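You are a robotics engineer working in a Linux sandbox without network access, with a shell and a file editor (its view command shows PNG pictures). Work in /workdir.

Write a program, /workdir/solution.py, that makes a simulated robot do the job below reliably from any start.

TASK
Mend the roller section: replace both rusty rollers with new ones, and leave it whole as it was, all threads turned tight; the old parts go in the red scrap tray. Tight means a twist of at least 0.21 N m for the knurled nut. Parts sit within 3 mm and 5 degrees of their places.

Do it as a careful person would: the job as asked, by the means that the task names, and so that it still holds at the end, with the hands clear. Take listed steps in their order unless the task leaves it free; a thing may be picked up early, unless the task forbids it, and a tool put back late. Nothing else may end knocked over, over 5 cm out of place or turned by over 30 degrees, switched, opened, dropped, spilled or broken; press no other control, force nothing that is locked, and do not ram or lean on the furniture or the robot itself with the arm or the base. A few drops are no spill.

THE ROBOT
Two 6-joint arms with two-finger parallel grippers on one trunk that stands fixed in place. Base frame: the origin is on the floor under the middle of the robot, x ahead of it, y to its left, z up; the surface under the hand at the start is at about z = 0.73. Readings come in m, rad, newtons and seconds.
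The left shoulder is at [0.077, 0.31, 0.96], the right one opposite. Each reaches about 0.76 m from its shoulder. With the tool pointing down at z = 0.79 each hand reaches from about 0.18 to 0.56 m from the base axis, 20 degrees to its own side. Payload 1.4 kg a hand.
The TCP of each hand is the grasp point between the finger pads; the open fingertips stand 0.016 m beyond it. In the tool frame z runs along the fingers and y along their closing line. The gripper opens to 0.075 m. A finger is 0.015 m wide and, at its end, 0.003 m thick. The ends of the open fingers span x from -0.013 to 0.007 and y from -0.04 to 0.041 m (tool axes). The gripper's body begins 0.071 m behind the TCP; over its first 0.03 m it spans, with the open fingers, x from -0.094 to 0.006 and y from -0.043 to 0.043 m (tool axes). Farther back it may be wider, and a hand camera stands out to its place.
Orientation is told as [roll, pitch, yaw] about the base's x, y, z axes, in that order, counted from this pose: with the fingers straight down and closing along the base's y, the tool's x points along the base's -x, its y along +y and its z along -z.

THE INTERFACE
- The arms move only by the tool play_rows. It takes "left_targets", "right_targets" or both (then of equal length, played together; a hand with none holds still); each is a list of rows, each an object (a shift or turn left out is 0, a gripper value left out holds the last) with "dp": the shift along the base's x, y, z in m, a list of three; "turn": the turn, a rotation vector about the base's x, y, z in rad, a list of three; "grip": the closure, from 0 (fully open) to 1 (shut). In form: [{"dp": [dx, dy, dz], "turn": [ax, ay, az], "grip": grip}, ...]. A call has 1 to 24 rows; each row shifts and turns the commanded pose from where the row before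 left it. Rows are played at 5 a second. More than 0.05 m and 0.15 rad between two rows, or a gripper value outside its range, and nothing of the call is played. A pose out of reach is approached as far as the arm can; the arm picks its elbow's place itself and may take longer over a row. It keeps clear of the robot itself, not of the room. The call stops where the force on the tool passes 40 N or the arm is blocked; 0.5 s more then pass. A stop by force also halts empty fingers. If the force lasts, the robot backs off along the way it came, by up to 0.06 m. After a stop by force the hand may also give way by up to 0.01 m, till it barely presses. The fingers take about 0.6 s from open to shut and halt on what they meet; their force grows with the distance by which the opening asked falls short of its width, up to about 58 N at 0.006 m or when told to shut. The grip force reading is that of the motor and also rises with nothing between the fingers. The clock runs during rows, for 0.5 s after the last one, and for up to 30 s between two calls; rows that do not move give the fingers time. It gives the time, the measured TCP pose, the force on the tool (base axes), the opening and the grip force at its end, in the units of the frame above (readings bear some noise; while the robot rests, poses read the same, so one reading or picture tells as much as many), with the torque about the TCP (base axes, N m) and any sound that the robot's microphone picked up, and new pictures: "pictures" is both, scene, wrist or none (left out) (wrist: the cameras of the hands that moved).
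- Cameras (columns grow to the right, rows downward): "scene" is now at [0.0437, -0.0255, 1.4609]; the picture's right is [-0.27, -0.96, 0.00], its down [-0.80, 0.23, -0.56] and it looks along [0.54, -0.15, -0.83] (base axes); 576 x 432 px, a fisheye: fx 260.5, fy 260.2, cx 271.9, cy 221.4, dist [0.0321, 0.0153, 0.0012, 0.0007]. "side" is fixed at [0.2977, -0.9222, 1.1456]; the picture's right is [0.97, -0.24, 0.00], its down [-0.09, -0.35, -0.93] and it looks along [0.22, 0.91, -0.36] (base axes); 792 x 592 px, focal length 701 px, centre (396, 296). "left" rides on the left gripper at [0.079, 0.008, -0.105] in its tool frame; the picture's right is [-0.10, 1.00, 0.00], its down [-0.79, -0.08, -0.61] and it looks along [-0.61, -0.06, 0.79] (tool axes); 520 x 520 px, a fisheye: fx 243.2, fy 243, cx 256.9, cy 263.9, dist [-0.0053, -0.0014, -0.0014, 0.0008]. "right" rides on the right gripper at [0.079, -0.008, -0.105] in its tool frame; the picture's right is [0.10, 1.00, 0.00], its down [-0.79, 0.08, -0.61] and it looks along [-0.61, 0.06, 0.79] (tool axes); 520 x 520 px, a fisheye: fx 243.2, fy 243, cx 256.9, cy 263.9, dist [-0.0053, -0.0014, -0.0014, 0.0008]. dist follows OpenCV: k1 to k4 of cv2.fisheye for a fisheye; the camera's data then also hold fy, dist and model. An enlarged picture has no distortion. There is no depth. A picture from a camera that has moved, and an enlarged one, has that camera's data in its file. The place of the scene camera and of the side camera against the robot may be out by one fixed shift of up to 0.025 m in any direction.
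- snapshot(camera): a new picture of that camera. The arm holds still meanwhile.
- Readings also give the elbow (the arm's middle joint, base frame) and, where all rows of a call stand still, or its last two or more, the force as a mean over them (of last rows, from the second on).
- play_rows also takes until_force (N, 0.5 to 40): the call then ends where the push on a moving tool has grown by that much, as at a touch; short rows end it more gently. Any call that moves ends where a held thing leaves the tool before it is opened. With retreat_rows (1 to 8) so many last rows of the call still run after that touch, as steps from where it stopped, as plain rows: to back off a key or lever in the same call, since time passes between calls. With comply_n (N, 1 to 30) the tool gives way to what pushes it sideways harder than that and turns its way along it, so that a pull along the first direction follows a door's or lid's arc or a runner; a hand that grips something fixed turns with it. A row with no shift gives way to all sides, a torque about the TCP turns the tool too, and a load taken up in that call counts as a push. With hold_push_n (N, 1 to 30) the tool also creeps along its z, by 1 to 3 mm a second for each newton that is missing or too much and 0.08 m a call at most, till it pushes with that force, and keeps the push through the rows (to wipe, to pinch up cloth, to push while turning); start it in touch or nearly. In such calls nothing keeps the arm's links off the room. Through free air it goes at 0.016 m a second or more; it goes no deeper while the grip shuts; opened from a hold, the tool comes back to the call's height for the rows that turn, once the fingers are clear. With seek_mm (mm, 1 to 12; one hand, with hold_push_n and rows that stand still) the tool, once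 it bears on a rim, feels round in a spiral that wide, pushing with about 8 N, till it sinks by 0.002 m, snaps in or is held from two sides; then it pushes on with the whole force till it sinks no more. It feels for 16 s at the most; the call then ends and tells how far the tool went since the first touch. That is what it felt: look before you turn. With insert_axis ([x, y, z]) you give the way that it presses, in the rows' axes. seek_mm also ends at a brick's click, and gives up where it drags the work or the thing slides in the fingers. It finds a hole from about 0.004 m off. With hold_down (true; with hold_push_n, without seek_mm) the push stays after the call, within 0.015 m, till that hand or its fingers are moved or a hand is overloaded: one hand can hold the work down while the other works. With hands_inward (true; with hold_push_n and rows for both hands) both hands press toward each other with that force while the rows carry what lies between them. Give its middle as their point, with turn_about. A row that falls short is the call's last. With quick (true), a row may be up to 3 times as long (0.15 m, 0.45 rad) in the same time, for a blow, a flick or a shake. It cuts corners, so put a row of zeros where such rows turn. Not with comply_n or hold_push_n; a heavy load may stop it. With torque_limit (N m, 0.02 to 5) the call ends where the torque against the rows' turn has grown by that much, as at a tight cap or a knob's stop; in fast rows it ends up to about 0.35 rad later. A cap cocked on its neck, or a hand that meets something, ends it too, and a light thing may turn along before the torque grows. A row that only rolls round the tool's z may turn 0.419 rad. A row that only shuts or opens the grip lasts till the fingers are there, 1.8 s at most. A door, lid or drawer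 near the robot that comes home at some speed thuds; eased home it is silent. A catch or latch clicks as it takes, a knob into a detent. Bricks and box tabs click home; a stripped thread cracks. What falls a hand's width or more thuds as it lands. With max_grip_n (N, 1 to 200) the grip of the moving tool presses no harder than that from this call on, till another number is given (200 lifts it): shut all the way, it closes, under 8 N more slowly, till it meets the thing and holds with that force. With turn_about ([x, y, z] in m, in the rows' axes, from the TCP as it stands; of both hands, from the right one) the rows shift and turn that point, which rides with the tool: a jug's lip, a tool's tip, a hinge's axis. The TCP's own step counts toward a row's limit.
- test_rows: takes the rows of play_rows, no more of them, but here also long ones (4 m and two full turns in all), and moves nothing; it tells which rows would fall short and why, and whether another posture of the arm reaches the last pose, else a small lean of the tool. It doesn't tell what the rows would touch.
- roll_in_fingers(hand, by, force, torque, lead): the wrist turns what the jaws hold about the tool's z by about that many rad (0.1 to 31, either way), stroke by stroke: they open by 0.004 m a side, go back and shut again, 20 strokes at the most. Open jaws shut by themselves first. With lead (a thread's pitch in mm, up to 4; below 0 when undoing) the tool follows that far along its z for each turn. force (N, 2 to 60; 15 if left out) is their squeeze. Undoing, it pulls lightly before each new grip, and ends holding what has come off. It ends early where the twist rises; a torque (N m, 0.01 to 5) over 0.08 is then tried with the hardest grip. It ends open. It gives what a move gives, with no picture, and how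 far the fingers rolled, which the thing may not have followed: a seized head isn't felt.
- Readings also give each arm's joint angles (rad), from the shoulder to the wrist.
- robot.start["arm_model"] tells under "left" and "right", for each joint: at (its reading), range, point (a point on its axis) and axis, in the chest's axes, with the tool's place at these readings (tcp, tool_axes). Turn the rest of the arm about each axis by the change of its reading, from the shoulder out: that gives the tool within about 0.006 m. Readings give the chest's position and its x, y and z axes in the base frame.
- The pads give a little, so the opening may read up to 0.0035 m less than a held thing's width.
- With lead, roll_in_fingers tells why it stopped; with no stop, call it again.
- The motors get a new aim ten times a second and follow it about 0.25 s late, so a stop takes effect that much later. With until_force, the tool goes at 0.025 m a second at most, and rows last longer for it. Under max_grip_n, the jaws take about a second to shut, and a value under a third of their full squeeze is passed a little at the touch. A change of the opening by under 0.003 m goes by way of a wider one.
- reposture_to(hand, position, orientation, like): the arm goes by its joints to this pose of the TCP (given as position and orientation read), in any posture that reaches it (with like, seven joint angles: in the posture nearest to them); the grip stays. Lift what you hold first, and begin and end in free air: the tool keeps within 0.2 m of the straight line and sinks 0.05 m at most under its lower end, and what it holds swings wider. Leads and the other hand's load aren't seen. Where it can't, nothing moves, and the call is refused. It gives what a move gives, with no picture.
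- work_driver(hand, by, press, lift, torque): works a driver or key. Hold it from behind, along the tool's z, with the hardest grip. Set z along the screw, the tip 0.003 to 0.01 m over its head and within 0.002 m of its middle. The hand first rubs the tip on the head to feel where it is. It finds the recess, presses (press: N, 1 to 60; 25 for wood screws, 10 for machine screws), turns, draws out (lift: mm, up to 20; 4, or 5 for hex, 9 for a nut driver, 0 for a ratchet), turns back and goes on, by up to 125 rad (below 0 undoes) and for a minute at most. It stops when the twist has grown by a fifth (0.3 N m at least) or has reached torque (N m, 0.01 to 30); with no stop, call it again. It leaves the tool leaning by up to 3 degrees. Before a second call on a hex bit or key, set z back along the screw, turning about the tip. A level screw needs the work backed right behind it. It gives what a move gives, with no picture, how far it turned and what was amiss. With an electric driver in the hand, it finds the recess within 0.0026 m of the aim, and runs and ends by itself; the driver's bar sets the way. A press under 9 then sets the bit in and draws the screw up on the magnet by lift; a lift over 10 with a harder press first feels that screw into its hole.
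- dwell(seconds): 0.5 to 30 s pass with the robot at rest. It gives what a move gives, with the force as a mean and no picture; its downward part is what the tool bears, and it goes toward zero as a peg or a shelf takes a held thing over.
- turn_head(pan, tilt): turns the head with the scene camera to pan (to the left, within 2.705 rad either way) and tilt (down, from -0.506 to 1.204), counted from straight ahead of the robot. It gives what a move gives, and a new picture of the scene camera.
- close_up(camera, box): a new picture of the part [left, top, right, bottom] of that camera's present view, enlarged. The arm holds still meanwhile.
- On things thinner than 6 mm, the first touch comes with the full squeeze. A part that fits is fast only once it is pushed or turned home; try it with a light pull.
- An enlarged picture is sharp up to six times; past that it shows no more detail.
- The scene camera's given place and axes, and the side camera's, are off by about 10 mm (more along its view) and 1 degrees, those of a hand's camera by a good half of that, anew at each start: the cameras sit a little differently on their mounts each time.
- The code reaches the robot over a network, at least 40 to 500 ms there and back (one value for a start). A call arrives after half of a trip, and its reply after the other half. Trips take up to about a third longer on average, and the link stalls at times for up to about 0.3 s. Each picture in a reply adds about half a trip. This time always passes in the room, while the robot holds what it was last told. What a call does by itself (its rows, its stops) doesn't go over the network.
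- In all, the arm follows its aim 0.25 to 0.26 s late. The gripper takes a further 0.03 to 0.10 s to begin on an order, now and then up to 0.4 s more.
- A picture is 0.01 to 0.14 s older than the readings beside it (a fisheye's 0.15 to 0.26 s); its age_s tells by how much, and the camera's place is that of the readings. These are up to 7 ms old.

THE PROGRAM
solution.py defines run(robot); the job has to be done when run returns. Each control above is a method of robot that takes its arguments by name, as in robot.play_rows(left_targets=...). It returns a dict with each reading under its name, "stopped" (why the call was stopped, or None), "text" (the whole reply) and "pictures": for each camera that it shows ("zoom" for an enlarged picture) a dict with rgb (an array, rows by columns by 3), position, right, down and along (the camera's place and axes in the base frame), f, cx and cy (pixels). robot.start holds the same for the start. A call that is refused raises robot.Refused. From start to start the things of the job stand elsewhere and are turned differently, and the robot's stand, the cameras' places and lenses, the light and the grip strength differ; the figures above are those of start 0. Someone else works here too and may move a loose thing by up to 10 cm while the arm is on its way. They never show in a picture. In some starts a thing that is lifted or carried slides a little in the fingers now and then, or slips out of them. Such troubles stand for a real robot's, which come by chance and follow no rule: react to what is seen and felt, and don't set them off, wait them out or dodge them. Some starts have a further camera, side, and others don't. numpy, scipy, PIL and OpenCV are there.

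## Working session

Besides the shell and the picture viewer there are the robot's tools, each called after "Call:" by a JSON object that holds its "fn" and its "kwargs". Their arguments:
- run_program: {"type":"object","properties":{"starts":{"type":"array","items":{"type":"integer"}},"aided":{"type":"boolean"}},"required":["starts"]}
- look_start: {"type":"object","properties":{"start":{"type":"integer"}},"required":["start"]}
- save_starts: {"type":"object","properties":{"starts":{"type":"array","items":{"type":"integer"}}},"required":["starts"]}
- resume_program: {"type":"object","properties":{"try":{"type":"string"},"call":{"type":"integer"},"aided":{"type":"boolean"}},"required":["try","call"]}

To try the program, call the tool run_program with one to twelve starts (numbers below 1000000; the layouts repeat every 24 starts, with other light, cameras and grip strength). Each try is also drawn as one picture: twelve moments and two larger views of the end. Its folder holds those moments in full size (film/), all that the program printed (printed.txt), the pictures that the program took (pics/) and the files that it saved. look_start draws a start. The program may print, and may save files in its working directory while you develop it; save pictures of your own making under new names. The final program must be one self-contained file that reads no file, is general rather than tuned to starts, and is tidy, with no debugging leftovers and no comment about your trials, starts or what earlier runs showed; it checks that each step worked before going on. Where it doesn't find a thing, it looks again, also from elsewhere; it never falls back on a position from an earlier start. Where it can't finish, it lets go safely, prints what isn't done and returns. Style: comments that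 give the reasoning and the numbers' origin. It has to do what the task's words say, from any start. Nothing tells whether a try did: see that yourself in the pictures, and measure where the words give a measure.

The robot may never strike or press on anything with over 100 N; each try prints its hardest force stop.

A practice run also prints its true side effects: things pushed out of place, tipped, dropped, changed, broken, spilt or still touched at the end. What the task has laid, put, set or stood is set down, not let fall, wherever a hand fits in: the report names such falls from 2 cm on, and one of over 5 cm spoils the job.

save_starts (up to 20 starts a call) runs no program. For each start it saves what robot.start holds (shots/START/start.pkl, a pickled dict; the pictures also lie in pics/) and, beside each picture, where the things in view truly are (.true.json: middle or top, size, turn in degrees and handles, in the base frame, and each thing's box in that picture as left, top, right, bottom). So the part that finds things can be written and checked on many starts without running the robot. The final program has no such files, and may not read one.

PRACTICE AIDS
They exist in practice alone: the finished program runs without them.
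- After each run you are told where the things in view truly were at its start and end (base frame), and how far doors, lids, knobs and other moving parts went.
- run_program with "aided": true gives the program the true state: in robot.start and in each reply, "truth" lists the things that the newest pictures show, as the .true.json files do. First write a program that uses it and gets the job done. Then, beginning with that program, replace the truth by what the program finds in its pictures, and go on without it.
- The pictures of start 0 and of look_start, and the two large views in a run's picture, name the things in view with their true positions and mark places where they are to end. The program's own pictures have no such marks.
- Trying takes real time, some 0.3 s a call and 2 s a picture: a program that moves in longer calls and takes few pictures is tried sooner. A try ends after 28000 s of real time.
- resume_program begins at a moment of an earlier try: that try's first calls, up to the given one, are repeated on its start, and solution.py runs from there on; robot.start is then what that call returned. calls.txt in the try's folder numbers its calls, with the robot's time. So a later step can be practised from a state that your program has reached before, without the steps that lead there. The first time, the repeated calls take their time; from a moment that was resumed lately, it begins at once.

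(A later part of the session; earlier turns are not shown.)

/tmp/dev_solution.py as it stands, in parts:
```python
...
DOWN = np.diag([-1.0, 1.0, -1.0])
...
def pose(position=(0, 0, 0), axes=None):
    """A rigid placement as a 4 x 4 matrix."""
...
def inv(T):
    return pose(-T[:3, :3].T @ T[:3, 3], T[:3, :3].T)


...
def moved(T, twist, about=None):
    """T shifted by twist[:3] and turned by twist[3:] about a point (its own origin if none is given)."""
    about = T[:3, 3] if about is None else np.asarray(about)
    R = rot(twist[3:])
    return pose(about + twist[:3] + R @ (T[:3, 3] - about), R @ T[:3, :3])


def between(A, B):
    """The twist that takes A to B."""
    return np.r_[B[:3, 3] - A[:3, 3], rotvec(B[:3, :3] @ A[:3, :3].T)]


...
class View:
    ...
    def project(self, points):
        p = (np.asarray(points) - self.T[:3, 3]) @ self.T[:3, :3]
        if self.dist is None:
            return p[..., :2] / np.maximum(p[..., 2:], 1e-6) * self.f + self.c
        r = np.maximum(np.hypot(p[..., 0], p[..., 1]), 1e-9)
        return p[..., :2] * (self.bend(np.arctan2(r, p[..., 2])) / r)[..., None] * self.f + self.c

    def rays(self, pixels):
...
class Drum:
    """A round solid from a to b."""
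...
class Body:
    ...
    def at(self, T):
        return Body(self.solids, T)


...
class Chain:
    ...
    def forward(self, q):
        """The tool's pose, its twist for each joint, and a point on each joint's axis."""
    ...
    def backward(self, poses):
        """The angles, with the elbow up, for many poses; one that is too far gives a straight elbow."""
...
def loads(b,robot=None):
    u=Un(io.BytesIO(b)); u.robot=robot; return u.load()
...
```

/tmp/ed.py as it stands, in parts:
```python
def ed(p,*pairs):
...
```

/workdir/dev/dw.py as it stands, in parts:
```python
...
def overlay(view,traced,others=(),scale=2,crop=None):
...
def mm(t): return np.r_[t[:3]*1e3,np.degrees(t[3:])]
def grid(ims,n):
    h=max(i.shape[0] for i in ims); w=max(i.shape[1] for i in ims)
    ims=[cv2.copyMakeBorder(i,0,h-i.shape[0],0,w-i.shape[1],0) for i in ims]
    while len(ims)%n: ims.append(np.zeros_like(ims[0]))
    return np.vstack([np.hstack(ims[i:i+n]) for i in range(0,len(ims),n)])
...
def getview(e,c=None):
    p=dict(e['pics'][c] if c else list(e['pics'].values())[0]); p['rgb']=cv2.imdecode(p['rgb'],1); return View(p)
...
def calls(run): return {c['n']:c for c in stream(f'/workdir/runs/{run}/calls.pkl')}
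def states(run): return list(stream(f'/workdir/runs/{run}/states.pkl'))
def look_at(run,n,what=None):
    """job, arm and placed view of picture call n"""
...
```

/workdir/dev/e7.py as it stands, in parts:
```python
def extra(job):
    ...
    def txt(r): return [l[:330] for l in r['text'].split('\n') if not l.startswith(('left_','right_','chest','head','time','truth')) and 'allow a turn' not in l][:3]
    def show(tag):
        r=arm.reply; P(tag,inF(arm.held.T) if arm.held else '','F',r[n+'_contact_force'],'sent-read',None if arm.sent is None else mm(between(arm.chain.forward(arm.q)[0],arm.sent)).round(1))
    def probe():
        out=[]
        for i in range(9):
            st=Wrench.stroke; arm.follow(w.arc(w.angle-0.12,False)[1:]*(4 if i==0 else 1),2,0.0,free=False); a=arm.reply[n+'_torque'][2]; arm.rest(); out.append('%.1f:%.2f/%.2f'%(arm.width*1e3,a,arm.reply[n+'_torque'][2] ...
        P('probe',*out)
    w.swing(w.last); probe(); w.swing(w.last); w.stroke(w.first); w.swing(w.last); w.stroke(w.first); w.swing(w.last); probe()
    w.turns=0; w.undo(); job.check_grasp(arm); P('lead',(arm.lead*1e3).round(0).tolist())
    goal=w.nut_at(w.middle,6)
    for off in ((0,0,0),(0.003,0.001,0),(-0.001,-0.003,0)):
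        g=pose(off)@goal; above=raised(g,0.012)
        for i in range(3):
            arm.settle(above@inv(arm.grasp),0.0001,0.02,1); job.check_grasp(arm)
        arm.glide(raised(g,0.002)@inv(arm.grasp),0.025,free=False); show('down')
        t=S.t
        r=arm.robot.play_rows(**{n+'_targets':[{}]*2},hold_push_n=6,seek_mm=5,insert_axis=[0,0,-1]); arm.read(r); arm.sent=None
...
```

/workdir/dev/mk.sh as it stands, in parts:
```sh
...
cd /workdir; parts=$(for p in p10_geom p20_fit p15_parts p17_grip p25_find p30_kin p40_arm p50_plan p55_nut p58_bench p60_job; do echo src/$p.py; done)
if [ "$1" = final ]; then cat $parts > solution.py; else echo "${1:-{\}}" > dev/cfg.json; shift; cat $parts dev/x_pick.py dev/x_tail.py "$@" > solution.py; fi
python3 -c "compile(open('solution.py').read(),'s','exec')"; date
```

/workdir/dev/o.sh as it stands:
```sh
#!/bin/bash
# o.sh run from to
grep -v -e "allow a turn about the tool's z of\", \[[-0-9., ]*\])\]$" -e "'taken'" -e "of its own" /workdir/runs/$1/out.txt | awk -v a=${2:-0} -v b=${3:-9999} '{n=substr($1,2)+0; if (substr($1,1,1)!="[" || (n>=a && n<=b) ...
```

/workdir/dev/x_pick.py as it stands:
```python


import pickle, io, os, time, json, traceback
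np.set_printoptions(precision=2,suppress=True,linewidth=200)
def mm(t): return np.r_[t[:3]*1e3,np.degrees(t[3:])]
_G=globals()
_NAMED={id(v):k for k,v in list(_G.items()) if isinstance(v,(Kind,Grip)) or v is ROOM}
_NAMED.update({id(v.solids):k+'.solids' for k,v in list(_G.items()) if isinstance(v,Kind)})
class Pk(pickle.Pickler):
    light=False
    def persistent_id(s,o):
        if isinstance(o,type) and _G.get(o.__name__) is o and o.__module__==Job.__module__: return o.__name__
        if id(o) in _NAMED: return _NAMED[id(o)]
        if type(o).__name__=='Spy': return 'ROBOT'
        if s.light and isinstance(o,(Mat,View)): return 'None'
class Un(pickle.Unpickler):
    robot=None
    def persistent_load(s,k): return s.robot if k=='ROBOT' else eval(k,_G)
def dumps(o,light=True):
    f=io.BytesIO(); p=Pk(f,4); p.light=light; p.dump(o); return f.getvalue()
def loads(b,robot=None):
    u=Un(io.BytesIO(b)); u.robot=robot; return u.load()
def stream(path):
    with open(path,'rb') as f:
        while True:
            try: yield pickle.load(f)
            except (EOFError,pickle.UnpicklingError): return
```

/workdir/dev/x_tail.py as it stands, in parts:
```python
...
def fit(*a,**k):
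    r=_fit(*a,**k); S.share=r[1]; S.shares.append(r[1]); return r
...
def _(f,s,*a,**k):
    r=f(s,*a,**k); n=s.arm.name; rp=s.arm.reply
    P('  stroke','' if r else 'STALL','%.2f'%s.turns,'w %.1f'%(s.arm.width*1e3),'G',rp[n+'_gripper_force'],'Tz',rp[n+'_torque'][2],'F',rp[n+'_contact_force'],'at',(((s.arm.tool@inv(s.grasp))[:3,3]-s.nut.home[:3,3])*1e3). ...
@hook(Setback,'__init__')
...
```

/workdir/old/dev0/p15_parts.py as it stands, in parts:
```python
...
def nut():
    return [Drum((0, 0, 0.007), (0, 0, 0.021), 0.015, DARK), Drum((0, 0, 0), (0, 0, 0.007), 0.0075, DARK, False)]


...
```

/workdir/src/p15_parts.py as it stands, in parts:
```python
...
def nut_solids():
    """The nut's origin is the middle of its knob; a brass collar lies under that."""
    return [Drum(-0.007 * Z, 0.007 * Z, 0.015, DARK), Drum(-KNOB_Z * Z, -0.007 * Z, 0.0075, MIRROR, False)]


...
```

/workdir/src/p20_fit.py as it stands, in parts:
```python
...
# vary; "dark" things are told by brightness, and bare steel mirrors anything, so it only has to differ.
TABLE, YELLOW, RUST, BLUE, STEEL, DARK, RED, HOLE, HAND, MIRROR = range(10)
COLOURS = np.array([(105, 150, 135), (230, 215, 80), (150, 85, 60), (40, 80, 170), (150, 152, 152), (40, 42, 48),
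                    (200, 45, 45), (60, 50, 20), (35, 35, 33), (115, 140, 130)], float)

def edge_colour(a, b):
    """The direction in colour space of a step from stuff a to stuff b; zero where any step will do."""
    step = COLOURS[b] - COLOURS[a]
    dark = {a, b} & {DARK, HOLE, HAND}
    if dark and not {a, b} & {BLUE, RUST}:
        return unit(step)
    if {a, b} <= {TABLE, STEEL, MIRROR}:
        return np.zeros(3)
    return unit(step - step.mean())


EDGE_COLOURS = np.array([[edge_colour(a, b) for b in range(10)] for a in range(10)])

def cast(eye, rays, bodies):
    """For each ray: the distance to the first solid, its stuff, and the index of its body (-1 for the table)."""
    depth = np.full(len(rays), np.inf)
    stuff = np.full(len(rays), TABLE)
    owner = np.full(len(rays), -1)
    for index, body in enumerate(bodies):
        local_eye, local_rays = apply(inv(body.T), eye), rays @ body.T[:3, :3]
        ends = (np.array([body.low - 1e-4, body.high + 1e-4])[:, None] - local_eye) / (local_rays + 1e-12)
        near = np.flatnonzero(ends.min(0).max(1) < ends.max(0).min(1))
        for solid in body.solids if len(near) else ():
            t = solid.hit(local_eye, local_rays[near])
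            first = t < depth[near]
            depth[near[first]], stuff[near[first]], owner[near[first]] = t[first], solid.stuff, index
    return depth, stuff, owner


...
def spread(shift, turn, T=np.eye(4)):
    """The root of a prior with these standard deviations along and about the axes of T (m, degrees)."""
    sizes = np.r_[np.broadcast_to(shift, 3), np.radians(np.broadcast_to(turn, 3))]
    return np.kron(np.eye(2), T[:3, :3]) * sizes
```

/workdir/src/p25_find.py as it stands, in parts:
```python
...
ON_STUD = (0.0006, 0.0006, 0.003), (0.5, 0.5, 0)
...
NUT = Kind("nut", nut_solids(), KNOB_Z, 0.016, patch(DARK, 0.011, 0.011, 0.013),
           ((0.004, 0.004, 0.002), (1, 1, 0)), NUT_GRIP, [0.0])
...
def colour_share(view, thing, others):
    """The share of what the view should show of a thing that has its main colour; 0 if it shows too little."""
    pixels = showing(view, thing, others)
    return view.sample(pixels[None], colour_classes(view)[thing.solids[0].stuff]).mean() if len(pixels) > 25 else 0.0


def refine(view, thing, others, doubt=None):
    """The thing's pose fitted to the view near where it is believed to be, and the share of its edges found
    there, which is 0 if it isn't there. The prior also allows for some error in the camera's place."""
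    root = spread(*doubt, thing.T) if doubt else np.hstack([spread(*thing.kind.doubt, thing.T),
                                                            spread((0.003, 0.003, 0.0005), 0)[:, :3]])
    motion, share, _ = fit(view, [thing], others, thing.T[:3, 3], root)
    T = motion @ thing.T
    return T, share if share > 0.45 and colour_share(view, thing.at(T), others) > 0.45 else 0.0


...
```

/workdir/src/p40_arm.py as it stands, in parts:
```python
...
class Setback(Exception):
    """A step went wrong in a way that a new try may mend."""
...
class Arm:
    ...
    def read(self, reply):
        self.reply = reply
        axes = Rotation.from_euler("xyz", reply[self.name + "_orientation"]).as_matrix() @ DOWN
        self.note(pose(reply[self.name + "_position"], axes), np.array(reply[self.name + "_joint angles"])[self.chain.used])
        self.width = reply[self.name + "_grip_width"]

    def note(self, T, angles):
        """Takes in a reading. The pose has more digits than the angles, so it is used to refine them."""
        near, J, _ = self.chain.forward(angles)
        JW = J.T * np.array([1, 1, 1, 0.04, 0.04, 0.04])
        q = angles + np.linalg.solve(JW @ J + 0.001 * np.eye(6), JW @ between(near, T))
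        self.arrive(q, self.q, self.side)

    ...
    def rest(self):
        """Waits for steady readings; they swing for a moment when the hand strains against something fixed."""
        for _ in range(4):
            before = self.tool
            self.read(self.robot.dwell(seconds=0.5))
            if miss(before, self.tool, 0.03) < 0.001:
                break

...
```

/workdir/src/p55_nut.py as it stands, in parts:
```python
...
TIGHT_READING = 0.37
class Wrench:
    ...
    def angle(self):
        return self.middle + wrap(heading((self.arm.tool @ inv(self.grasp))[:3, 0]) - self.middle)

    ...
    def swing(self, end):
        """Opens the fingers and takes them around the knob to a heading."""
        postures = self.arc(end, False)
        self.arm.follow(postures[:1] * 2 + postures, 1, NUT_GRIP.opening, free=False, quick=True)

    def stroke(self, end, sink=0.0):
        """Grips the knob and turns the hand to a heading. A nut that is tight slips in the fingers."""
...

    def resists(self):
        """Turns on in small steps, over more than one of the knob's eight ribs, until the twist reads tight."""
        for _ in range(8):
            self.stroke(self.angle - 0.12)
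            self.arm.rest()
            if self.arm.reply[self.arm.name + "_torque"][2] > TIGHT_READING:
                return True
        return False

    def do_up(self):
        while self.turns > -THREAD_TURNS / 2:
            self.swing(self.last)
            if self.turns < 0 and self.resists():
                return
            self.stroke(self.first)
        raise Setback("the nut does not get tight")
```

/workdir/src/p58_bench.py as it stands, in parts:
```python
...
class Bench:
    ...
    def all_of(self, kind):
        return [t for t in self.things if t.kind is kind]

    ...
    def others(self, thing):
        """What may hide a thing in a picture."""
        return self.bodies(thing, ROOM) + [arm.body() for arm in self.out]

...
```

```bash
cd /workdir; python3 - <<'E'
exec(open('/workdir/dev/dw.py').read())
C=calls('017_start1')
for n in (47,48,49): r=C[n]['r']; print(n,r['right_position'],r['right_joint angles'],r['right_grip_width'],r['right_torque'],r['right_contact_force'],len(C[n]['args'].get('right_targets',[])))
ims=[]
for run,n,i in (('017_start4',27,1),('017_start1',26,0)):
    job,arm,v=look_at(run,n); nut=job.all_of(NUT)[i]
    root=spread(*ON_STUD,nut.T); m,share,_=fit(v,[nut],job.others(nut),nut.T[:3,3],root)
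    print(share,colour_share(v,nut.at(m@nut.T),job.others(nut)),mm(between(nut.T,m@nut.T)))
    c=v.project(nut.T[:3,3]).astype(int)
    ims.append(overlay(v,[nut.at(m@nut.T)],job.others(nut),4,(c[0]-70,c[1]-70,c[0]+70,c[1]+70)))
cv2.imwrite('/tmp/o.png',grid(ims,2))
E
```

```text
47 [0.3006, -0.1964, 0.8216] [0.553, 0.25, 0.0, 2.218, 0.709, 1.557, -1.166] 0.0283 [0.21, -0.52, 0.71] [-5.1, -2.3, 2.0] 0
48 [0.3038, -0.1951, 0.8213] [0.546, 0.136, 0.0, 2.354, 0.668, 1.546, -1.929] 0.0516 [-0.05, 0.0, -0.04] [2.8, 1.3, -0.2] 7
49 [0.3161, -0.1758, 0.8237] [0.445, 0.326, 0.0, 2.091, 0.656, 1.525, -0.127] 0.0 [-0.05, -0.06, 0.0] [0.3, 0.8, -0.3] 18
0.29297139529325783 0.15241872674493318 [-0.05 -0.02 -3.09 -0.   -0.    0.  ]
0.5956262424149728 0.865525404356912 [ 0.04 -0.04 -0.09 -0.   -0.    0.  ]
```

View /tmp/o.png

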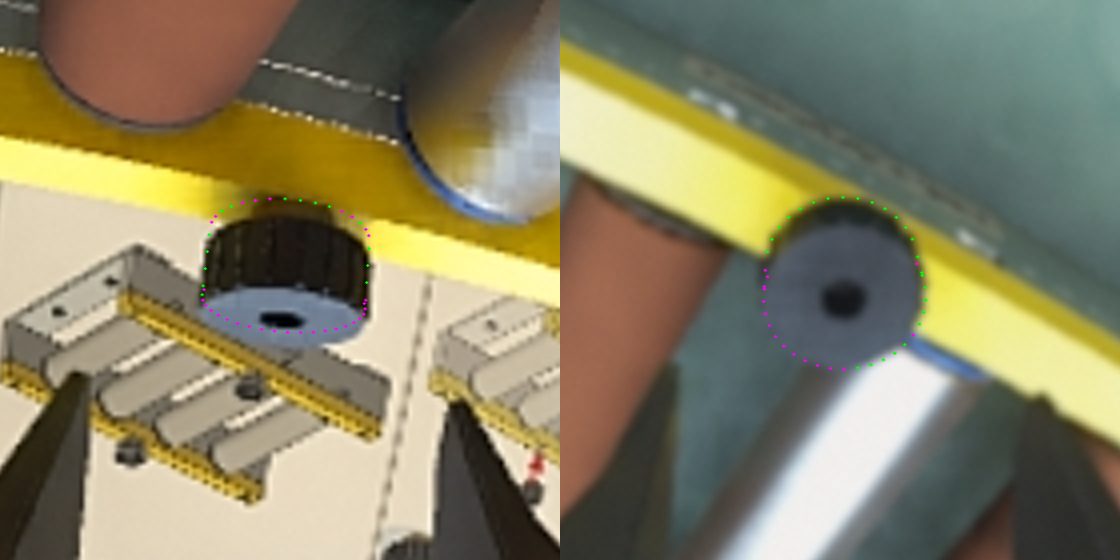

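```bash
cd /workdir; python3 - <<'E'
exec(open('/workdir/dev/ed.py').read())
ed('src/p20_fit.py',"HAND, MIRROR = range(10)","HAND, MIRROR, SHEEN = range(11)","(115, 140, 130)], float)","(115, 140, 130), (130, 145, 175)], float)",
"{TABLE, STEEL, MIRROR}:","{TABLE, STEEL, MIRROR, SHEEN}:","for b in range(10)] for a in range(10)])","for b in range(len(COLOURS))] for a in range(len(COLOURS))])",
"    return depth, stuff, owner","    # A glossy black top mirrors the room only when it is seen at a low angle.\n    stuff[(stuff == SHEEN) & (rays[:, 2] < -0.42)] = DARK\n    return depth, stuff, owner")
ed('src/p15_parts.py',"    return [Drum(-0.007 * Z, 0.007 * Z, 0.015, DARK), Drum(","    return [Drum(-0.007 * Z, 0.007 * Z, 0.015, DARK), Drum(0.007 * Z, 0.0071 * Z, 0.015, SHEEN, False),\n            Drum(")
ed('src/p25_find.py',"share if share > 0.45 and colour_share(view, thing.at(T), others) > 0.45 else 0.0","share if share > 0.45 and (doubt or colour_share(view, thing.at(T), others) > 0.45) else 0.0")
ed('src/p55_nut.py',("    def resists","        raise Setback(\"the nut does not get tight"),'''    def twist(self):
        return self.arm.reply[self.arm.name + "_torque"][2]

    def do_up(self):
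        """Runs the nut down. Its last turn goes in small steps, since fingers that turn on around a tight knob
        soon roll off it."""
        while self.turns > -2:
            self.swing(self.last)
            if self.turns > 1.1:
                self.stroke(max(self.first, self.angle - 2 * np.pi * (self.turns - 1)))
            while self.turns <= 1.1 and self.angle > self.first + 0.1:
                self.stroke(max(self.first, self.angle - 0.2))
                if self.twist() > TIGHT_READING:
                    self.arm.rest()
                    if self.twist() > TIGHT_READING:
                        return
''')
ed('dev/e7.py',"    w.swing(w.last); probe(); w.swing(w.last); w.stroke(w.first); w.swing(w.last); w.stroke(w.first); w.swing(w.last); probe()\n","")
ed('dev/x_tail.py',"'' if r else 'STALL',","")
E
python3 - <<'E'
exec(open('/workdir/dev/dw.py').read())
ims=[]
for run,n,i in (('017_start4',27,1),('017_start1',26,0)):
    job,arm,v=look_at(run,n); nut=job.all_of(NUT)[i]
    root=spread(*ON_STUD,nut.T); m,share,_=fit(v,[nut],job.others(nut),nut.T[:3,3],root)
    print(share,colour_share(v,nut.at(m@nut.T),job.others(nut)),mm(between(nut.T,m@nut.T)))
E
dev/mk.sh '{"until":3}' dev/e7.py
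```

```text
0.8936763670505367 0.22751094985235207 [-0.03  0.07  0.19 -0.04  0.04  0.  ]
0.595626242414708 0.8658500724249828 [ 0.04 -0.04 -0.09 -0.   -0.    0.  ]
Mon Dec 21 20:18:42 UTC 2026
```

Call:
{"fn": "run_program", "kwargs": {"starts": [1,4], "aided": true}}

```text
start 1: the program ran to its end; ended at 175 s after 56 calls; force stops 0; side effects: rr knob0 is still touched; picture: runs/018_start1/film.png
truly, at the start (base frame, m): steel roller middle [0.324, 0.208, 0.758], turned -98.0 degrees; steel roller middle [0.395, -0.155, 0.774], turned -90.0 degrees; steel roller middle [0.518, 0.042, 0.75], turned 126.0 degrees; steel roller middle [0.395, -0.295, 0.774], turned -90.0 degrees; guide bar middle [0.302, -0.19, 0.789], turned -90.0 degrees; guide bar middle [0.488, -0.19, 0.789], turned -90.0 degrees; knurled nut middle [0.302, -0.19, 0.808], turned -90.0 degrees; knurled nut middle [0.488, -0.19, 0.808], turned -90.0 degrees; rusty roller middle [0.395, -0.085, 0.774], turned -90.0 degrees; rusty roller middle [0.395, -0.225, 0.774], turned -90.0 degrees; red scrap tray top [0.365, -0.525, 0.733], turned -90.0 degrees; roller cradle middle [0.319, 0.172, 0.74], turned -98.0 degrees; scrap tray middle [0.365, -0.525, 0.752], turned -90.0 degrees; leaflet middle [0.707, -0.303, 0.863], turned -87.0 degrees
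truly, at the end (base frame, m): steel roller middle [0.324, 0.208, 0.758], turned -98.0 degrees; steel roller middle [0.395, -0.155, 0.774], turned -90.0 degrees; steel roller middle [0.518, 0.042, 0.75], turned 126.0 degrees; steel roller middle [0.395, -0.295, 0.774], turned -90.0 degrees; guide bar middle [0.302, -0.19, 0.789], turned -90.0 degrees; guide bar middle [0.488, -0.19, 0.789], turned -90.0 degrees; knurled nut middle [0.306, -0.184, 0.843], turned 148.0 degrees; knurled nut middle [0.488, -0.19, 0.808], turned -90.0 degrees; rusty roller middle [0.395, -0.085, 0.774], turned -90.0 degrees; rusty roller middle [0.395, -0.225, 0.774], turned -90.0 degrees; red scrap tray top [0.365, -0.525, 0.733], turned -90.0 degrees; spare reflector middle [0.345, 0.635, 0.739], turned 10.0 degrees; brown mailer right front ear middle [0.213, 0.835, 0.731], turned to -0.0 degrees (shut 90.0, open 0.0); brown mailer right inner wall middle [0.31, 0.761, 0.731], turned to 0.0 degrees (shut 90.0, open 0.0); scrap tray middle [0.365, -0.525, 0.752], turned -90.0 degrees; brown mailer right wall top middle [0.31, 0.795, 0.731], turned to 0.0 degrees (shut 90.0, open 0.0)
truly, parts that move: brown mailer right outer wall turns from 90 (shut) to 0 (open) degrees: 0 at the start, 0 to 0 on the way, 0 at the end; brown mailer right front ear turns from 90 (shut) to 0 (open) degrees: -0 at the start, -0 to -0 on the way, -0 at the end; brown mailer front wall turns from 90 (shut) to 0 (open) degrees: 0 at the start, 0 to 0 on the way, 0 at the end; brown mailer right inner wall turns from 90 (shut) to 0 (open) degrees: 0 at the start, 0 to 0 on the way, 0 at the end; brown mailer right wall top turns from 90 (shut) to 0 (open) degrees: 0 at the start, 0 to 0 on the way, 0 at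 the end
EXC

start 4: the program ran to its end; ended at 773 s after 320 calls; force stops 0; side effects: rr knob1 is still touched; picture: runs/018_start4/film.png
truly, at the start (base frame, m): steel roller middle [0.436, 0.271, 0.75], turned -73.0 degrees; steel roller middle [0.545, -0.105, 0.774], turned -90.0 degrees; steel roller middle [0.417, 0.061, 0.75], turned 93.0 degrees; steel roller middle [0.545, -0.245, 0.774], turned -90.0 degrees; guide bar middle [0.452, -0.14, 0.789], turned -90.0 degrees; guide bar middle [0.638, -0.14, 0.789], turned -90.0 degrees; knurled nut middle [0.452, -0.14, 0.808], turned -90.0 degrees; knurled nut middle [0.638, -0.14, 0.808], turned -90.0 degrees; rusty roller middle [0.545, -0.035, 0.774], turned -90.0 degrees; rusty roller middle [0.545, -0.175, 0.774], turned -90.0 degrees; red scrap tray top [0.515, -0.475, 0.733], turned -90.0 degrees; roller cradle middle [0.515, 0.18, 0.74], turned -90.0 degrees; scrap tray middle [0.515, -0.475, 0.752], turned -90.0 degrees
truly, at the end (base frame, m): steel roller middle [0.436, 0.271, 0.75], turned -73.0 degrees; steel roller middle [0.545, -0.105, 0.774], turned -90.0 degrees; steel roller middle [0.417, 0.061, 0.75], turned 93.0 degrees; steel roller middle [0.545, -0.245, 0.774], turned -90.0 degrees; guide bar middle [0.452, -0.14, 0.789], turned -90.0 degrees; guide bar middle [0.639, -0.14, 0.789], turned -90.0 degrees; knurled nut middle [0.452, -0.14, 0.808], turned -90.0 degrees; knurled nut middle [0.648, -0.136, 0.821], turned -18.0 degrees; rusty roller middle [0.545, -0.035, 0.774], turned -90.0 degrees; rusty roller middle [0.545, -0.175, 0.774], turned -90.0 degrees; red scrap tray top [0.515, -0.475, 0.733], turned -90.0 degrees; leaflet middle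 [0.82, -0.116, 0.863], turned -80.0 degrees; roller cradle middle [0.515, 0.18, 0.74], turned -90.0 degrees; scrap tray middle [0.515, -0.475, 0.752], turned -90.0 degrees
truly, parts that move: brown mailer right inner wall turns from 90 (shut) to 0 (open) degrees: 0 at the start, 0 to 0 on the way, 0 at the end; brown mailer right wall top turns from 90 (shut) to 0 (open) degrees: 0 at the start, 0 to 0 on the way, 0 at the end; brown mailer right front ear turns from 90 (shut) to 0 (open) degrees: -0 at the start, -0 to -0 on the way, -0 at the end; brown mailer right outer wall turns from 90 (shut) to 0 (open) degrees: 0 at the start, 0 to 0 on the way, 0 at the end
GIVEUP find the parts the nut did not go down into its place
```

```bash
cd /workdir; dev/o.sh 018_start1 48 60 | grep -v -e '^ *File' -e '^ *[~^]*$' | cut -c1-220| tail -9;  awk '/lead/{f=1} f' runs/018_start4/out.txt | head -64 | cut -c1-330
```

```text
[56 174]    !  [('right hand out of reach, approached as far as the arm can', 'row 2 (row 2: joint 6 at its end (1 is at the shoulder); short by 0.001 m and 0.14 rad)')]
[56 174] SETBACK the right arm fell short
[56 174] Traceback (most recent call last):
    if 'extra' in _G: extra(job)
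    arm.settle(above@inv(arm.grasp),0.0001,0.02,1); job.check_grasp(arm)
    self.follow(self.run_up(self.cal.angles(T)))
    self.play(aims, None if width is None else [width] * len(aims), **options)
    raise Setback(self.reply["stopped"] or f"the {self.name} arm fell short")
<run_path>.Setback: the right arm fell short
[95 302] lead [[-6.0, -20.0, -25.0, -10.0, -10.0, -6.0], [7.0, 27.0, 20.0, 10.0, 13.0, 7.0]]
[97 308]   look r placed 0.94 [-0.5 -0.4 -0.5  0.  -0.1  0. ]
[97 308]   grasp nut 100 w 26.9 [88.6 -2.3 94.2 15.8 -1. ] slid [ 0.1  0.  -0.3 -0.   0.3 -0. ] err [-0.4  0.7  3.2] yaw 0.0 tilt(true) 1.0
[99 311]   look r placed 0.96 [-0.  -0.2 -0.6 -0.  -0.1  0. ]
[99 311]   grasp nut 100 w 26.9 [90.3  0.3 99.9 16.2 -0.6] slid [ 0.2  0.  -0.2  0.   0.2 -0. ] err [-1.7  0.3  3.9] yaw 0.0 tilt(true) 0.0
[101 315]   look r placed 0.96 [ 0.  -0.4 -0.5 -0.  -0.   0. ]
[101 315]   grasp nut 92 w 26.9 [ 93.2  -0.5 101.7  16.1   0.1] slid [ 0.1 -0.  -0.2  0.   0.1 -0. ] err [-1.8  0.5  3.7] yaw 0.0 tilt(true) 1.0
[102 317] down [94.6  0.5 95.1 16.1  0.2] F [-0.2, -0.2, 1.5] sent-read [ -3.5  -1.1 -17.9  -0.    1.1   0.3]
[103 324]    ! stopped in row 2 (right hand): it sank and bears again, or is held from two sides; the commanded pose is now the measured one [('the right tool went since the first touch', [0.0042, 0.0011, -0.0117]), ('stopped in row 2 (right hand)', 'it sank and bears again, or is held from two sides; the commanded pose is now t
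[103 324] seek 6.7 s ['the right tool went since the first touch: [0.0042, 0.0011, -0.0117]', 'stopped in row 2 (right hand): it sank and bears again, or is held from two sides; the commanded pose is now the measured one']
[103 324] sought [108.8   4.1  77.2  16.1   4.9] F [-0.8, -0.4, 2.5] sent-read None
[105 325]   look r placed 0.91 [ 0.2 -0.2 -0.9 -0.1 -0.1  0. ]
[105 325]   grasp nut 96 w 26.9 [108.9   3.8  76.5  16.    4.8] slid [ 0.2  0.  -0.2  0.   0.1 -0. ] err [-2.1 -0.2  3.5] yaw 0.0 tilt(true) 6.0
[107 328] resume 3.0 s []
[107 328] resumed [108.9   4.   77.3  16.    4.8] F [-0.4, -0.1, 0.0] sent-read [ 1.9  0.4  3.1  0.1 -0.5  0. ]
[108 330] lifted [109.    4.3  88.4  16.    4.6] F [-0.2, 0.3, -3.5] sent-read [ 8.9  2.2 30.1  0.7 -2.8  0.1]
[110 333]   look r placed 0.96 [ 0.1 -0.4 -0.7 -0.  -0.   0. ]
[110 333]   grasp nut 100 w 26.9 [ 95.5  -0.1 102.2  16.4   0.1] slid [ 0.1 -0.  -0.1  0.   0.  -0. ] err [-2.5 -0.1  4.2] yaw 0.0 tilt(true) 1.0
[112 337]   look r placed 0.95 [ 0.  -0.4 -0.4 -0.  -0.1 -0. ]
[112 337]   grasp nut 100 w 26.9 [ 98.1   1.2 104.7  16.2   0.5] slid [ 0.1  0.  -0.1  0.  -0.  -0. ] err [-2.9 -0.8  3.7] yaw 0.0 tilt(true) 1.0
[114 340]   look r placed 0.93 [ 0.2 -0.2 -0.6 -0.  -0.   0.1]
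[114 340]   grasp nut 96 w 26.9 [ 96.9   2.5 100.3  16.2   0.1] slid [ 0.   0.  -0.1  0.  -0.  -0. ] err [-3.1 -0.5  4.3] yaw 0.0 tilt(true) 1.0
[115 343] down [98.   1.9 95.4 16.3  0.5] F [-0.6, 1.0, 2.5] sent-read [ -5.2  -4.1 -20.4  -0.1   1.6   0.1]
[116 348]    ! stopped in row 2 (right hand): it sank and bears again, or is held from two sides; the commanded pose is now the measured one [('the right tool went since the first touch', [0.0032, 0.0008, -0.0119]), ('stopped in row 2 (right hand)', 'it sank and bears again, or is held from two sides; the commanded pose is now t
[116 348] seek 4.9 s ['the right tool went since the first touch: [0.0032, 0.0008, -0.0119]', 'stopped in row 2 (right hand): it sank and bears again, or is held from two sides; the commanded pose is now the measured one']
[116 348] sought [108.2   5.1  77.   16.3   3.2] F [-0.2, 0.8, 1.4] sent-read None
[118 349]   look r placed 0.94 [ 0.  -0.2 -0.8 -0.  -0.   0. ]
[118 349]   grasp nut 96 w 26.9 [108.2   4.9  76.3  16.3   3.2] slid [ 0.1 -0.  -0.1  0.   0.1 -0. ] err [-2.8 -0.1  4.3] yaw 0.0 tilt(true) 4.0
[120 352] resume 3.2 s []
[120 352] resumed [108.4   5.1  77.   16.3   3.2] F [-0.6, -0.4, -0.3] sent-read [ 2.   0.3  3.1  0.2 -0.6  0. ]
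[121 354] lifted [109.    5.7  89.7  16.2   3. ] F [0.6, 0.1, -1.5] sent-read [ 8.2  1.9 28.4  0.6 -2.7  0.2]
[123 357]   look r placed 0.96 [ 0.2 -0.3 -0.3 -0.  -0.   0. ]
[123 357]   grasp nut 96 w 26.9 [ 92.7  -3.1 100.8  16.2   0. ] slid [ 0.  -0.  -0.1  0.  -0.  -0. ] err [-2.3 -0.1  3.8] yaw 0.0 tilt(true) 1.0
[125 361]   look r placed 0.94 [ 0.1  0.  -0.6 -0.  -0.1 -0. ]
[125 361]   grasp nut 100 w 26.9 [90.4 -4.9 98.9 16.3 -0.2] slid [ 0.1 -0.  -0.1  0.   0.  -0. ] err [-2.6 -0.9  3.9] yaw 0.0 tilt(true) 1.0
[127 364]   look r placed 0.95 [ 0.1 -0.3 -0.6 -0.  -0.1  0.1]
[127 364]   grasp nut 92 w 26.9 [ 91.5  -2.2 102.   16.2   0.2] slid [ 0.  -0.  -0.1  0.  -0.  -0. ] err [-3.5 -0.2  4. ] yaw 0.0 tilt(true) 1.0
[128 367] down [93.3 -2.9 95.1 16.2  0.4] F [0.3, 0.9, 2.1] sent-read [ -3.6  -3.  -19.5   0.    1.5   0.1]
[129 374]    ! stopped in row 2 (right hand): it sank and bears again, or is held from two sides; the commanded pose is now the measured one [('the right tool went since the first touch', [0.0065, 0.0016, -0.0117]), ('stopped in row 2 (right hand)', 'it sank and bears again, or is held from two sides; the commanded pose is now t
[129 374] seek 6.7 s ['the right tool went since the first touch: [0.0065, 0.0016, -0.0117]', 'stopped in row 2 (right hand): it sank and bears again, or is held from two sides; the commanded pose is now the measured one']
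[129 374] sought [108.4   1.3  77.4  16.2   5.5] F [-1.3, 0.6, 1.7] sent-read None
[131 375]   look r placed 0.92 [ 0.3  0.  -0.9 -0.  -0.1  0. ]
[131 375]   grasp nut 100 w 26.9 [108.7   1.4  76.7  16.2   5.6] slid [ 0. -0. -0.  0.  0. -0.] err [-3.3 -0.6  3.7] yaw 0.0 tilt(true) 6.0
[133 378] resume 3.1 s []
[133 378] resumed [108.8   1.5  77.6  16.2   5.6] F [-1.3, 0.4, -0.5] sent-read [ 1.9  0.3  3.2  0.2 -0.6  0. ]
[134 380] lifted [109.    1.8  88.   16.2   5.1] F [0.3, 0.6, -2.2] sent-read [ 8.9  2.  30.8  0.6 -3.   0.1]
[134 380] lead [[-7.0, -20.0, -25.0, -11.0, -13.0, -11.0], [7.0, 29.0, 9.0, 10.0, 13.0, 7.0]]
[134 380]  turn[r lean42 win85]
[136 386]   look r placed 0.95 [ 0.7 -0.4 -0.3 -0.1 -0.1  0. ]
[136 386]   grasp nut 100 w 26.9 [ 95.2  -1.1 106.9  56.4   0.3] slid [ 0.1  0.1 -0.   0.  -0.  -0. ] err [-2.8 -0.1  3.9] yaw 0.0 tilt(true) 1.0
[138 389]   look r placed 0.97 [ 1.4 -0.4 -0.4 -0.  -0.2  0.2]
[138 389]   grasp nut 100 w 26.9 [ 94.   -0.5 104.7  56.3   0.2] slid [ 0.1 -0.  -0.   0.   0.  -0. ] err [-3.  -1.5  3.7] yaw 0.0 tilt(true) 1.0
[142 398]   look r placed 0.93 [ 0.7 -0.6 -0.7  0.  -0.1  0.1]
[142 398]   grasp nut 100 w 26.9 [ 94.2   0.6 109.1  56.3   0.2] slid [ 0. -0. -0.  0.  0. -0.] err [-2.8 -2.4  4.1] yaw 0.0 tilt(true) 1.0
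[146 407]   look r placed 0.94 [ 0.5 -0.6 -0.7  0.  -0.   0. ]
[146 407]   grasp nut 100 w 26.9 [ 95.8  -0.2 107.2  56.1   0.5] slid [ 0.  0. -0.  0. -0. -0.] err [-3.2 -2.2  4.2] yaw 0.0 tilt(true) 1.0
[149 413] SETBACK the nut did not go down into its place
[149 413]  lower failed [96.8  0.7 94.3 56.1  0.8] F [-6.6, -1.8, 4.7]
[151 418]  turn[r lean42 win85]
[153 421]   look r placed 0.94 [ 0.4 -0.1 -0.8  0.  -0.1  0. ]
[153 421]   grasp nut 100 w 26.9 [ 95.1   0.9 107.8  56.4   0.5] slid [ 0.  0. -0.  0. -0. -0.] err [-2.9 -0.1  3.8] yaw 0.0 tilt(true) 1.0
[157 430]   look r placed 0.94 [ 0.3 -0.2 -1.   0.  -0.   0.1]
[157 430]   grasp nut 100 w 26.9 [ 93.6  -0.2 105.7  56.3   0. ] slid [ 0. -0. -0.  0. -0. -0.] err [-2.4 -2.2  4.7] yaw 0.0 tilt(true) 1.0
[161 439]   look r placed 0.94 [ 0.1 -0.3 -1.   0.  -0.   0.1]
```

```bash
cd /workdir; cat > /tmp/c.py <<'E'
exec(open('/workdir/dev/dw.py').read())
run,h,a,b=sys.argv[1],sys.argv[2],int(sys.argv[3]),int(sys.argv[4])
C=calls(run); S_=states(run); st=[s for s in S_ if s['n']<a][-1]; job=loads(st['job']); arm=[x for x in job.arms if x.name==h][0]; arm.held=None
T=arm.sent
for n in range(st['n']+1,b+1):
    c=C[n]; r=c['r']
    if c['name']=='snapshot':
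        v=getview(c); q0=arm.q; arm.note(v.T@inv(arm.cal.mount),arm.q)
        if n>=a: print(n,'   snap dq',((arm.q-q0)*1e3).round(1),mm(between(arm.chain.forward(q0)[0],arm.chain.forward(arm.q)[0])).round(2))
        continue
    if c['name']=='reposture_to': T=pose(c['args']['position'],Rotation.from_euler('xyz',c['args']['orientation']).as_matrix()@DOWN)
    q0=arm.q; arm.read(r)
    if c['name']!='play_rows' or h+'_targets' not in c['args']:
        if n>=a: print(n,c['name'],'dq',((arm.q-q0)*1e3).round(1))
        continue
    rows=c['args'][h+'_targets']; Ts=[]
    for x in rows: T=moved(T,np.r_[x.get('dp',[0]*3),x.get('turn',[0]*3)]); Ts.append(T)
    qa=arm.chain.backward(np.array(Ts))
    if n>=a: print(n,len(rows),'q',(arm.q*1e3).round(0).astype(int).tolist(),'aim-q',((qa[-1]-arm.q)*1e3).round(1),'last',((qa[-1]-qa[max(0,len(qa)-7)])*1e3).round(0).astype(int).tolist())
E
python3 /tmp/c.py 018_start4 right 96 128 | cut -c1-150
```

```text
96 22 q [258, 948, 1171, 347, 1561, 38] aim-q [ -5.3  20.8   5.  -13.4 -14.9 -10.5] last [-26, 68, 20, -23, -45, -33]
97    snap dq [-0.6  0.6  2.4 -4.5 -0.9 -1.4] [ 0.24 -0.18 -0.67  0.01 -0.09  0.06]
98 10 q [261, 945, 1159, 350, 1559, 35] aim-q [ -7.9  23.5   7.7 -22.3 -16.  -10.9] last [-25, 66, 58, -45, -47, -37]
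99    snap dq [-0.1  0.9  1.7 -3.5 -0.4 -1. ] [ 0.16 -0.01 -0.7  -0.   -0.06  0.05]
100 10 q [259, 945, 1163, 332, 1559, 33] aim-q [ -7.7  25.    5.7 -15.7 -18.4 -11.1] last [-27, 67, 57, -51, -49, -38]
101    snap dq [-0.7  1.6 -0.6 -0.7 -0.7 -1. ] [ 0.19 -0.28 -0.61 -0.01  0.01  0.03]
102 6 q [262, 961, 1163, 313, 1561, 34] aim-q [ -2.2  25.3  17.5 -24.6  -7.8  -2.6] last [0, 11, 8, -12, -1, 0]
103 2 q [260, 1000, 1213, 141, 1558, 34] aim-q [  0.2 -14.  -32.7 147.2  -4.8  -3.3] last [0, 0, 0, 0, 0, 0]
104 dwell dq [ 0.3 -0.1 -0.7  0.7  1.5  1.6]
105    snap dq [ 0.   2.  -0.1 -2.9  0.1 -1.9] [ 0.3  -0.02 -0.77 -0.06 -0.07  0.07]
106 dwell dq [-0.  -2.   0.1  2.9 -0.1  1.9]
107 reposture_to dq [ 0.3  0.   0.  -0.9  0.3  0.2]
108 7 q [261, 984, 1191, 184, 1559, 36] aim-q [ -0.5 -38.2 -23.3  11.7  -1.4  -1.6] last [0, -23, -13, 29, 0, 0]
109 10 q [255, 954, 1144, 339, 1545, 33] aim-q [ -3.8  31.   -1.9 -12.6  -7.2 -11.1] last [-27, 68, 55, -48, -51, -39]
110    snap dq [-0.5  1.9 -0.1 -2.2 -0.  -1.4] [ 0.32 -0.27 -0.82 -0.04 -0.03  0.03]
111 10 q [258, 964, 1119, 349, 1554, 33] aim-q [ -4.5  27.4  14.4 -20.2  -8.7 -10.7] last [-25, 73, 48, -45, -44, -39]
112    snap dq [ 0.1 -0.7  3.4 -4.1  0.2 -0.9] [ 0.01 -0.01 -0.32 -0.02 -0.09  0.04]
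113 10 q [262, 970, 1120, 348, 1559, 35] aim-q [ -8.   21.4  18.9 -21.7 -13.3 -12.6] last [-24, 72, 57, -49, -43, -39]
114    snap dq [-0.5  1.9 -0.2 -2.  -1.2 -1.7] [ 0.27 -0.12 -0.79 -0.01 -0.02  0.09]
115 5 q [259, 978, 1134, 319, 1552, 35] aim-q [ -6.9  25.   23.8 -21.9  -9.7  -3.1] last [-1, 3, 11, -6, -13, 0]
116 2 q [258, 1021, 1156, 206, 1549, 36] aim-q [ -6.8 -18.2   2.   91.2  -7.   -4.6] last [0, 0, 0, 0, 0, 0]
117 dwell dq [ 0.1  0.  -0.9  0.7  0.1  0.1]
118    snap dq [-0.2  0.3  2.4 -3.8 -0.  -0.8] [ 0.06 -0.12 -0.55 -0.01 -0.07  0.02]
119 dwell dq [ 0.2 -0.3 -2.4  3.8  0.   0.8]
120 reposture_to dq [ 0.5  0.  -0.4  0.2  0.4  0.4]
121 7 q [261, 1006, 1126, 254, 1550, 38] aim-q [ -0.2 -37.4 -18.4   7.1  -0.3  -4. ] last [0, -21, -15, 29, 0, 0]
122 9 q [254, 945, 1167, 327, 1554, 29] aim-q [ -8.1  19.1  22.2 -23.2 -15.5 -11.7] last [-27, 67, 21, -52, -46, -40]
123    snap dq [-0.7  1.2  0.4 -1.9 -0.7 -1.3] [ 0.21 -0.35 -0.6  -0.02 -0.02  0.04]
124 10 q [249, 938, 1186, 318, 1543, 28] aim-q [ -3.7  24.3   6.6 -16.5  -7.6  -9.7] last [-28, 65, 68, -53, -48, -39]
125    snap dq [ 0.   1.6 -0.  -2.5  0.6 -0.6] [ 0.33 -0.02 -0.61 -0.03 -0.06  0.01]
126 10 q [257, 938, 1177, 321, 1555, 31] aim-q [ -8.4  28.    5.8 -14.4 -14.9 -11.6] last [-25, 67, 60, -49, -43, -38]
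127    snap dq [-0.7  0.2  3.1 -4.8 -1.2 -2.1] [ 0.17 -0.27 -0.66 -0.   -0.09  0.09]
128 6 q [252, 954, 1181, 297, 1547, 30] aim-q [ -6.3  31.2   9.7 -15.5 -11.   -1.9] last [-11, 13, 20, -9, -16, 0]
```

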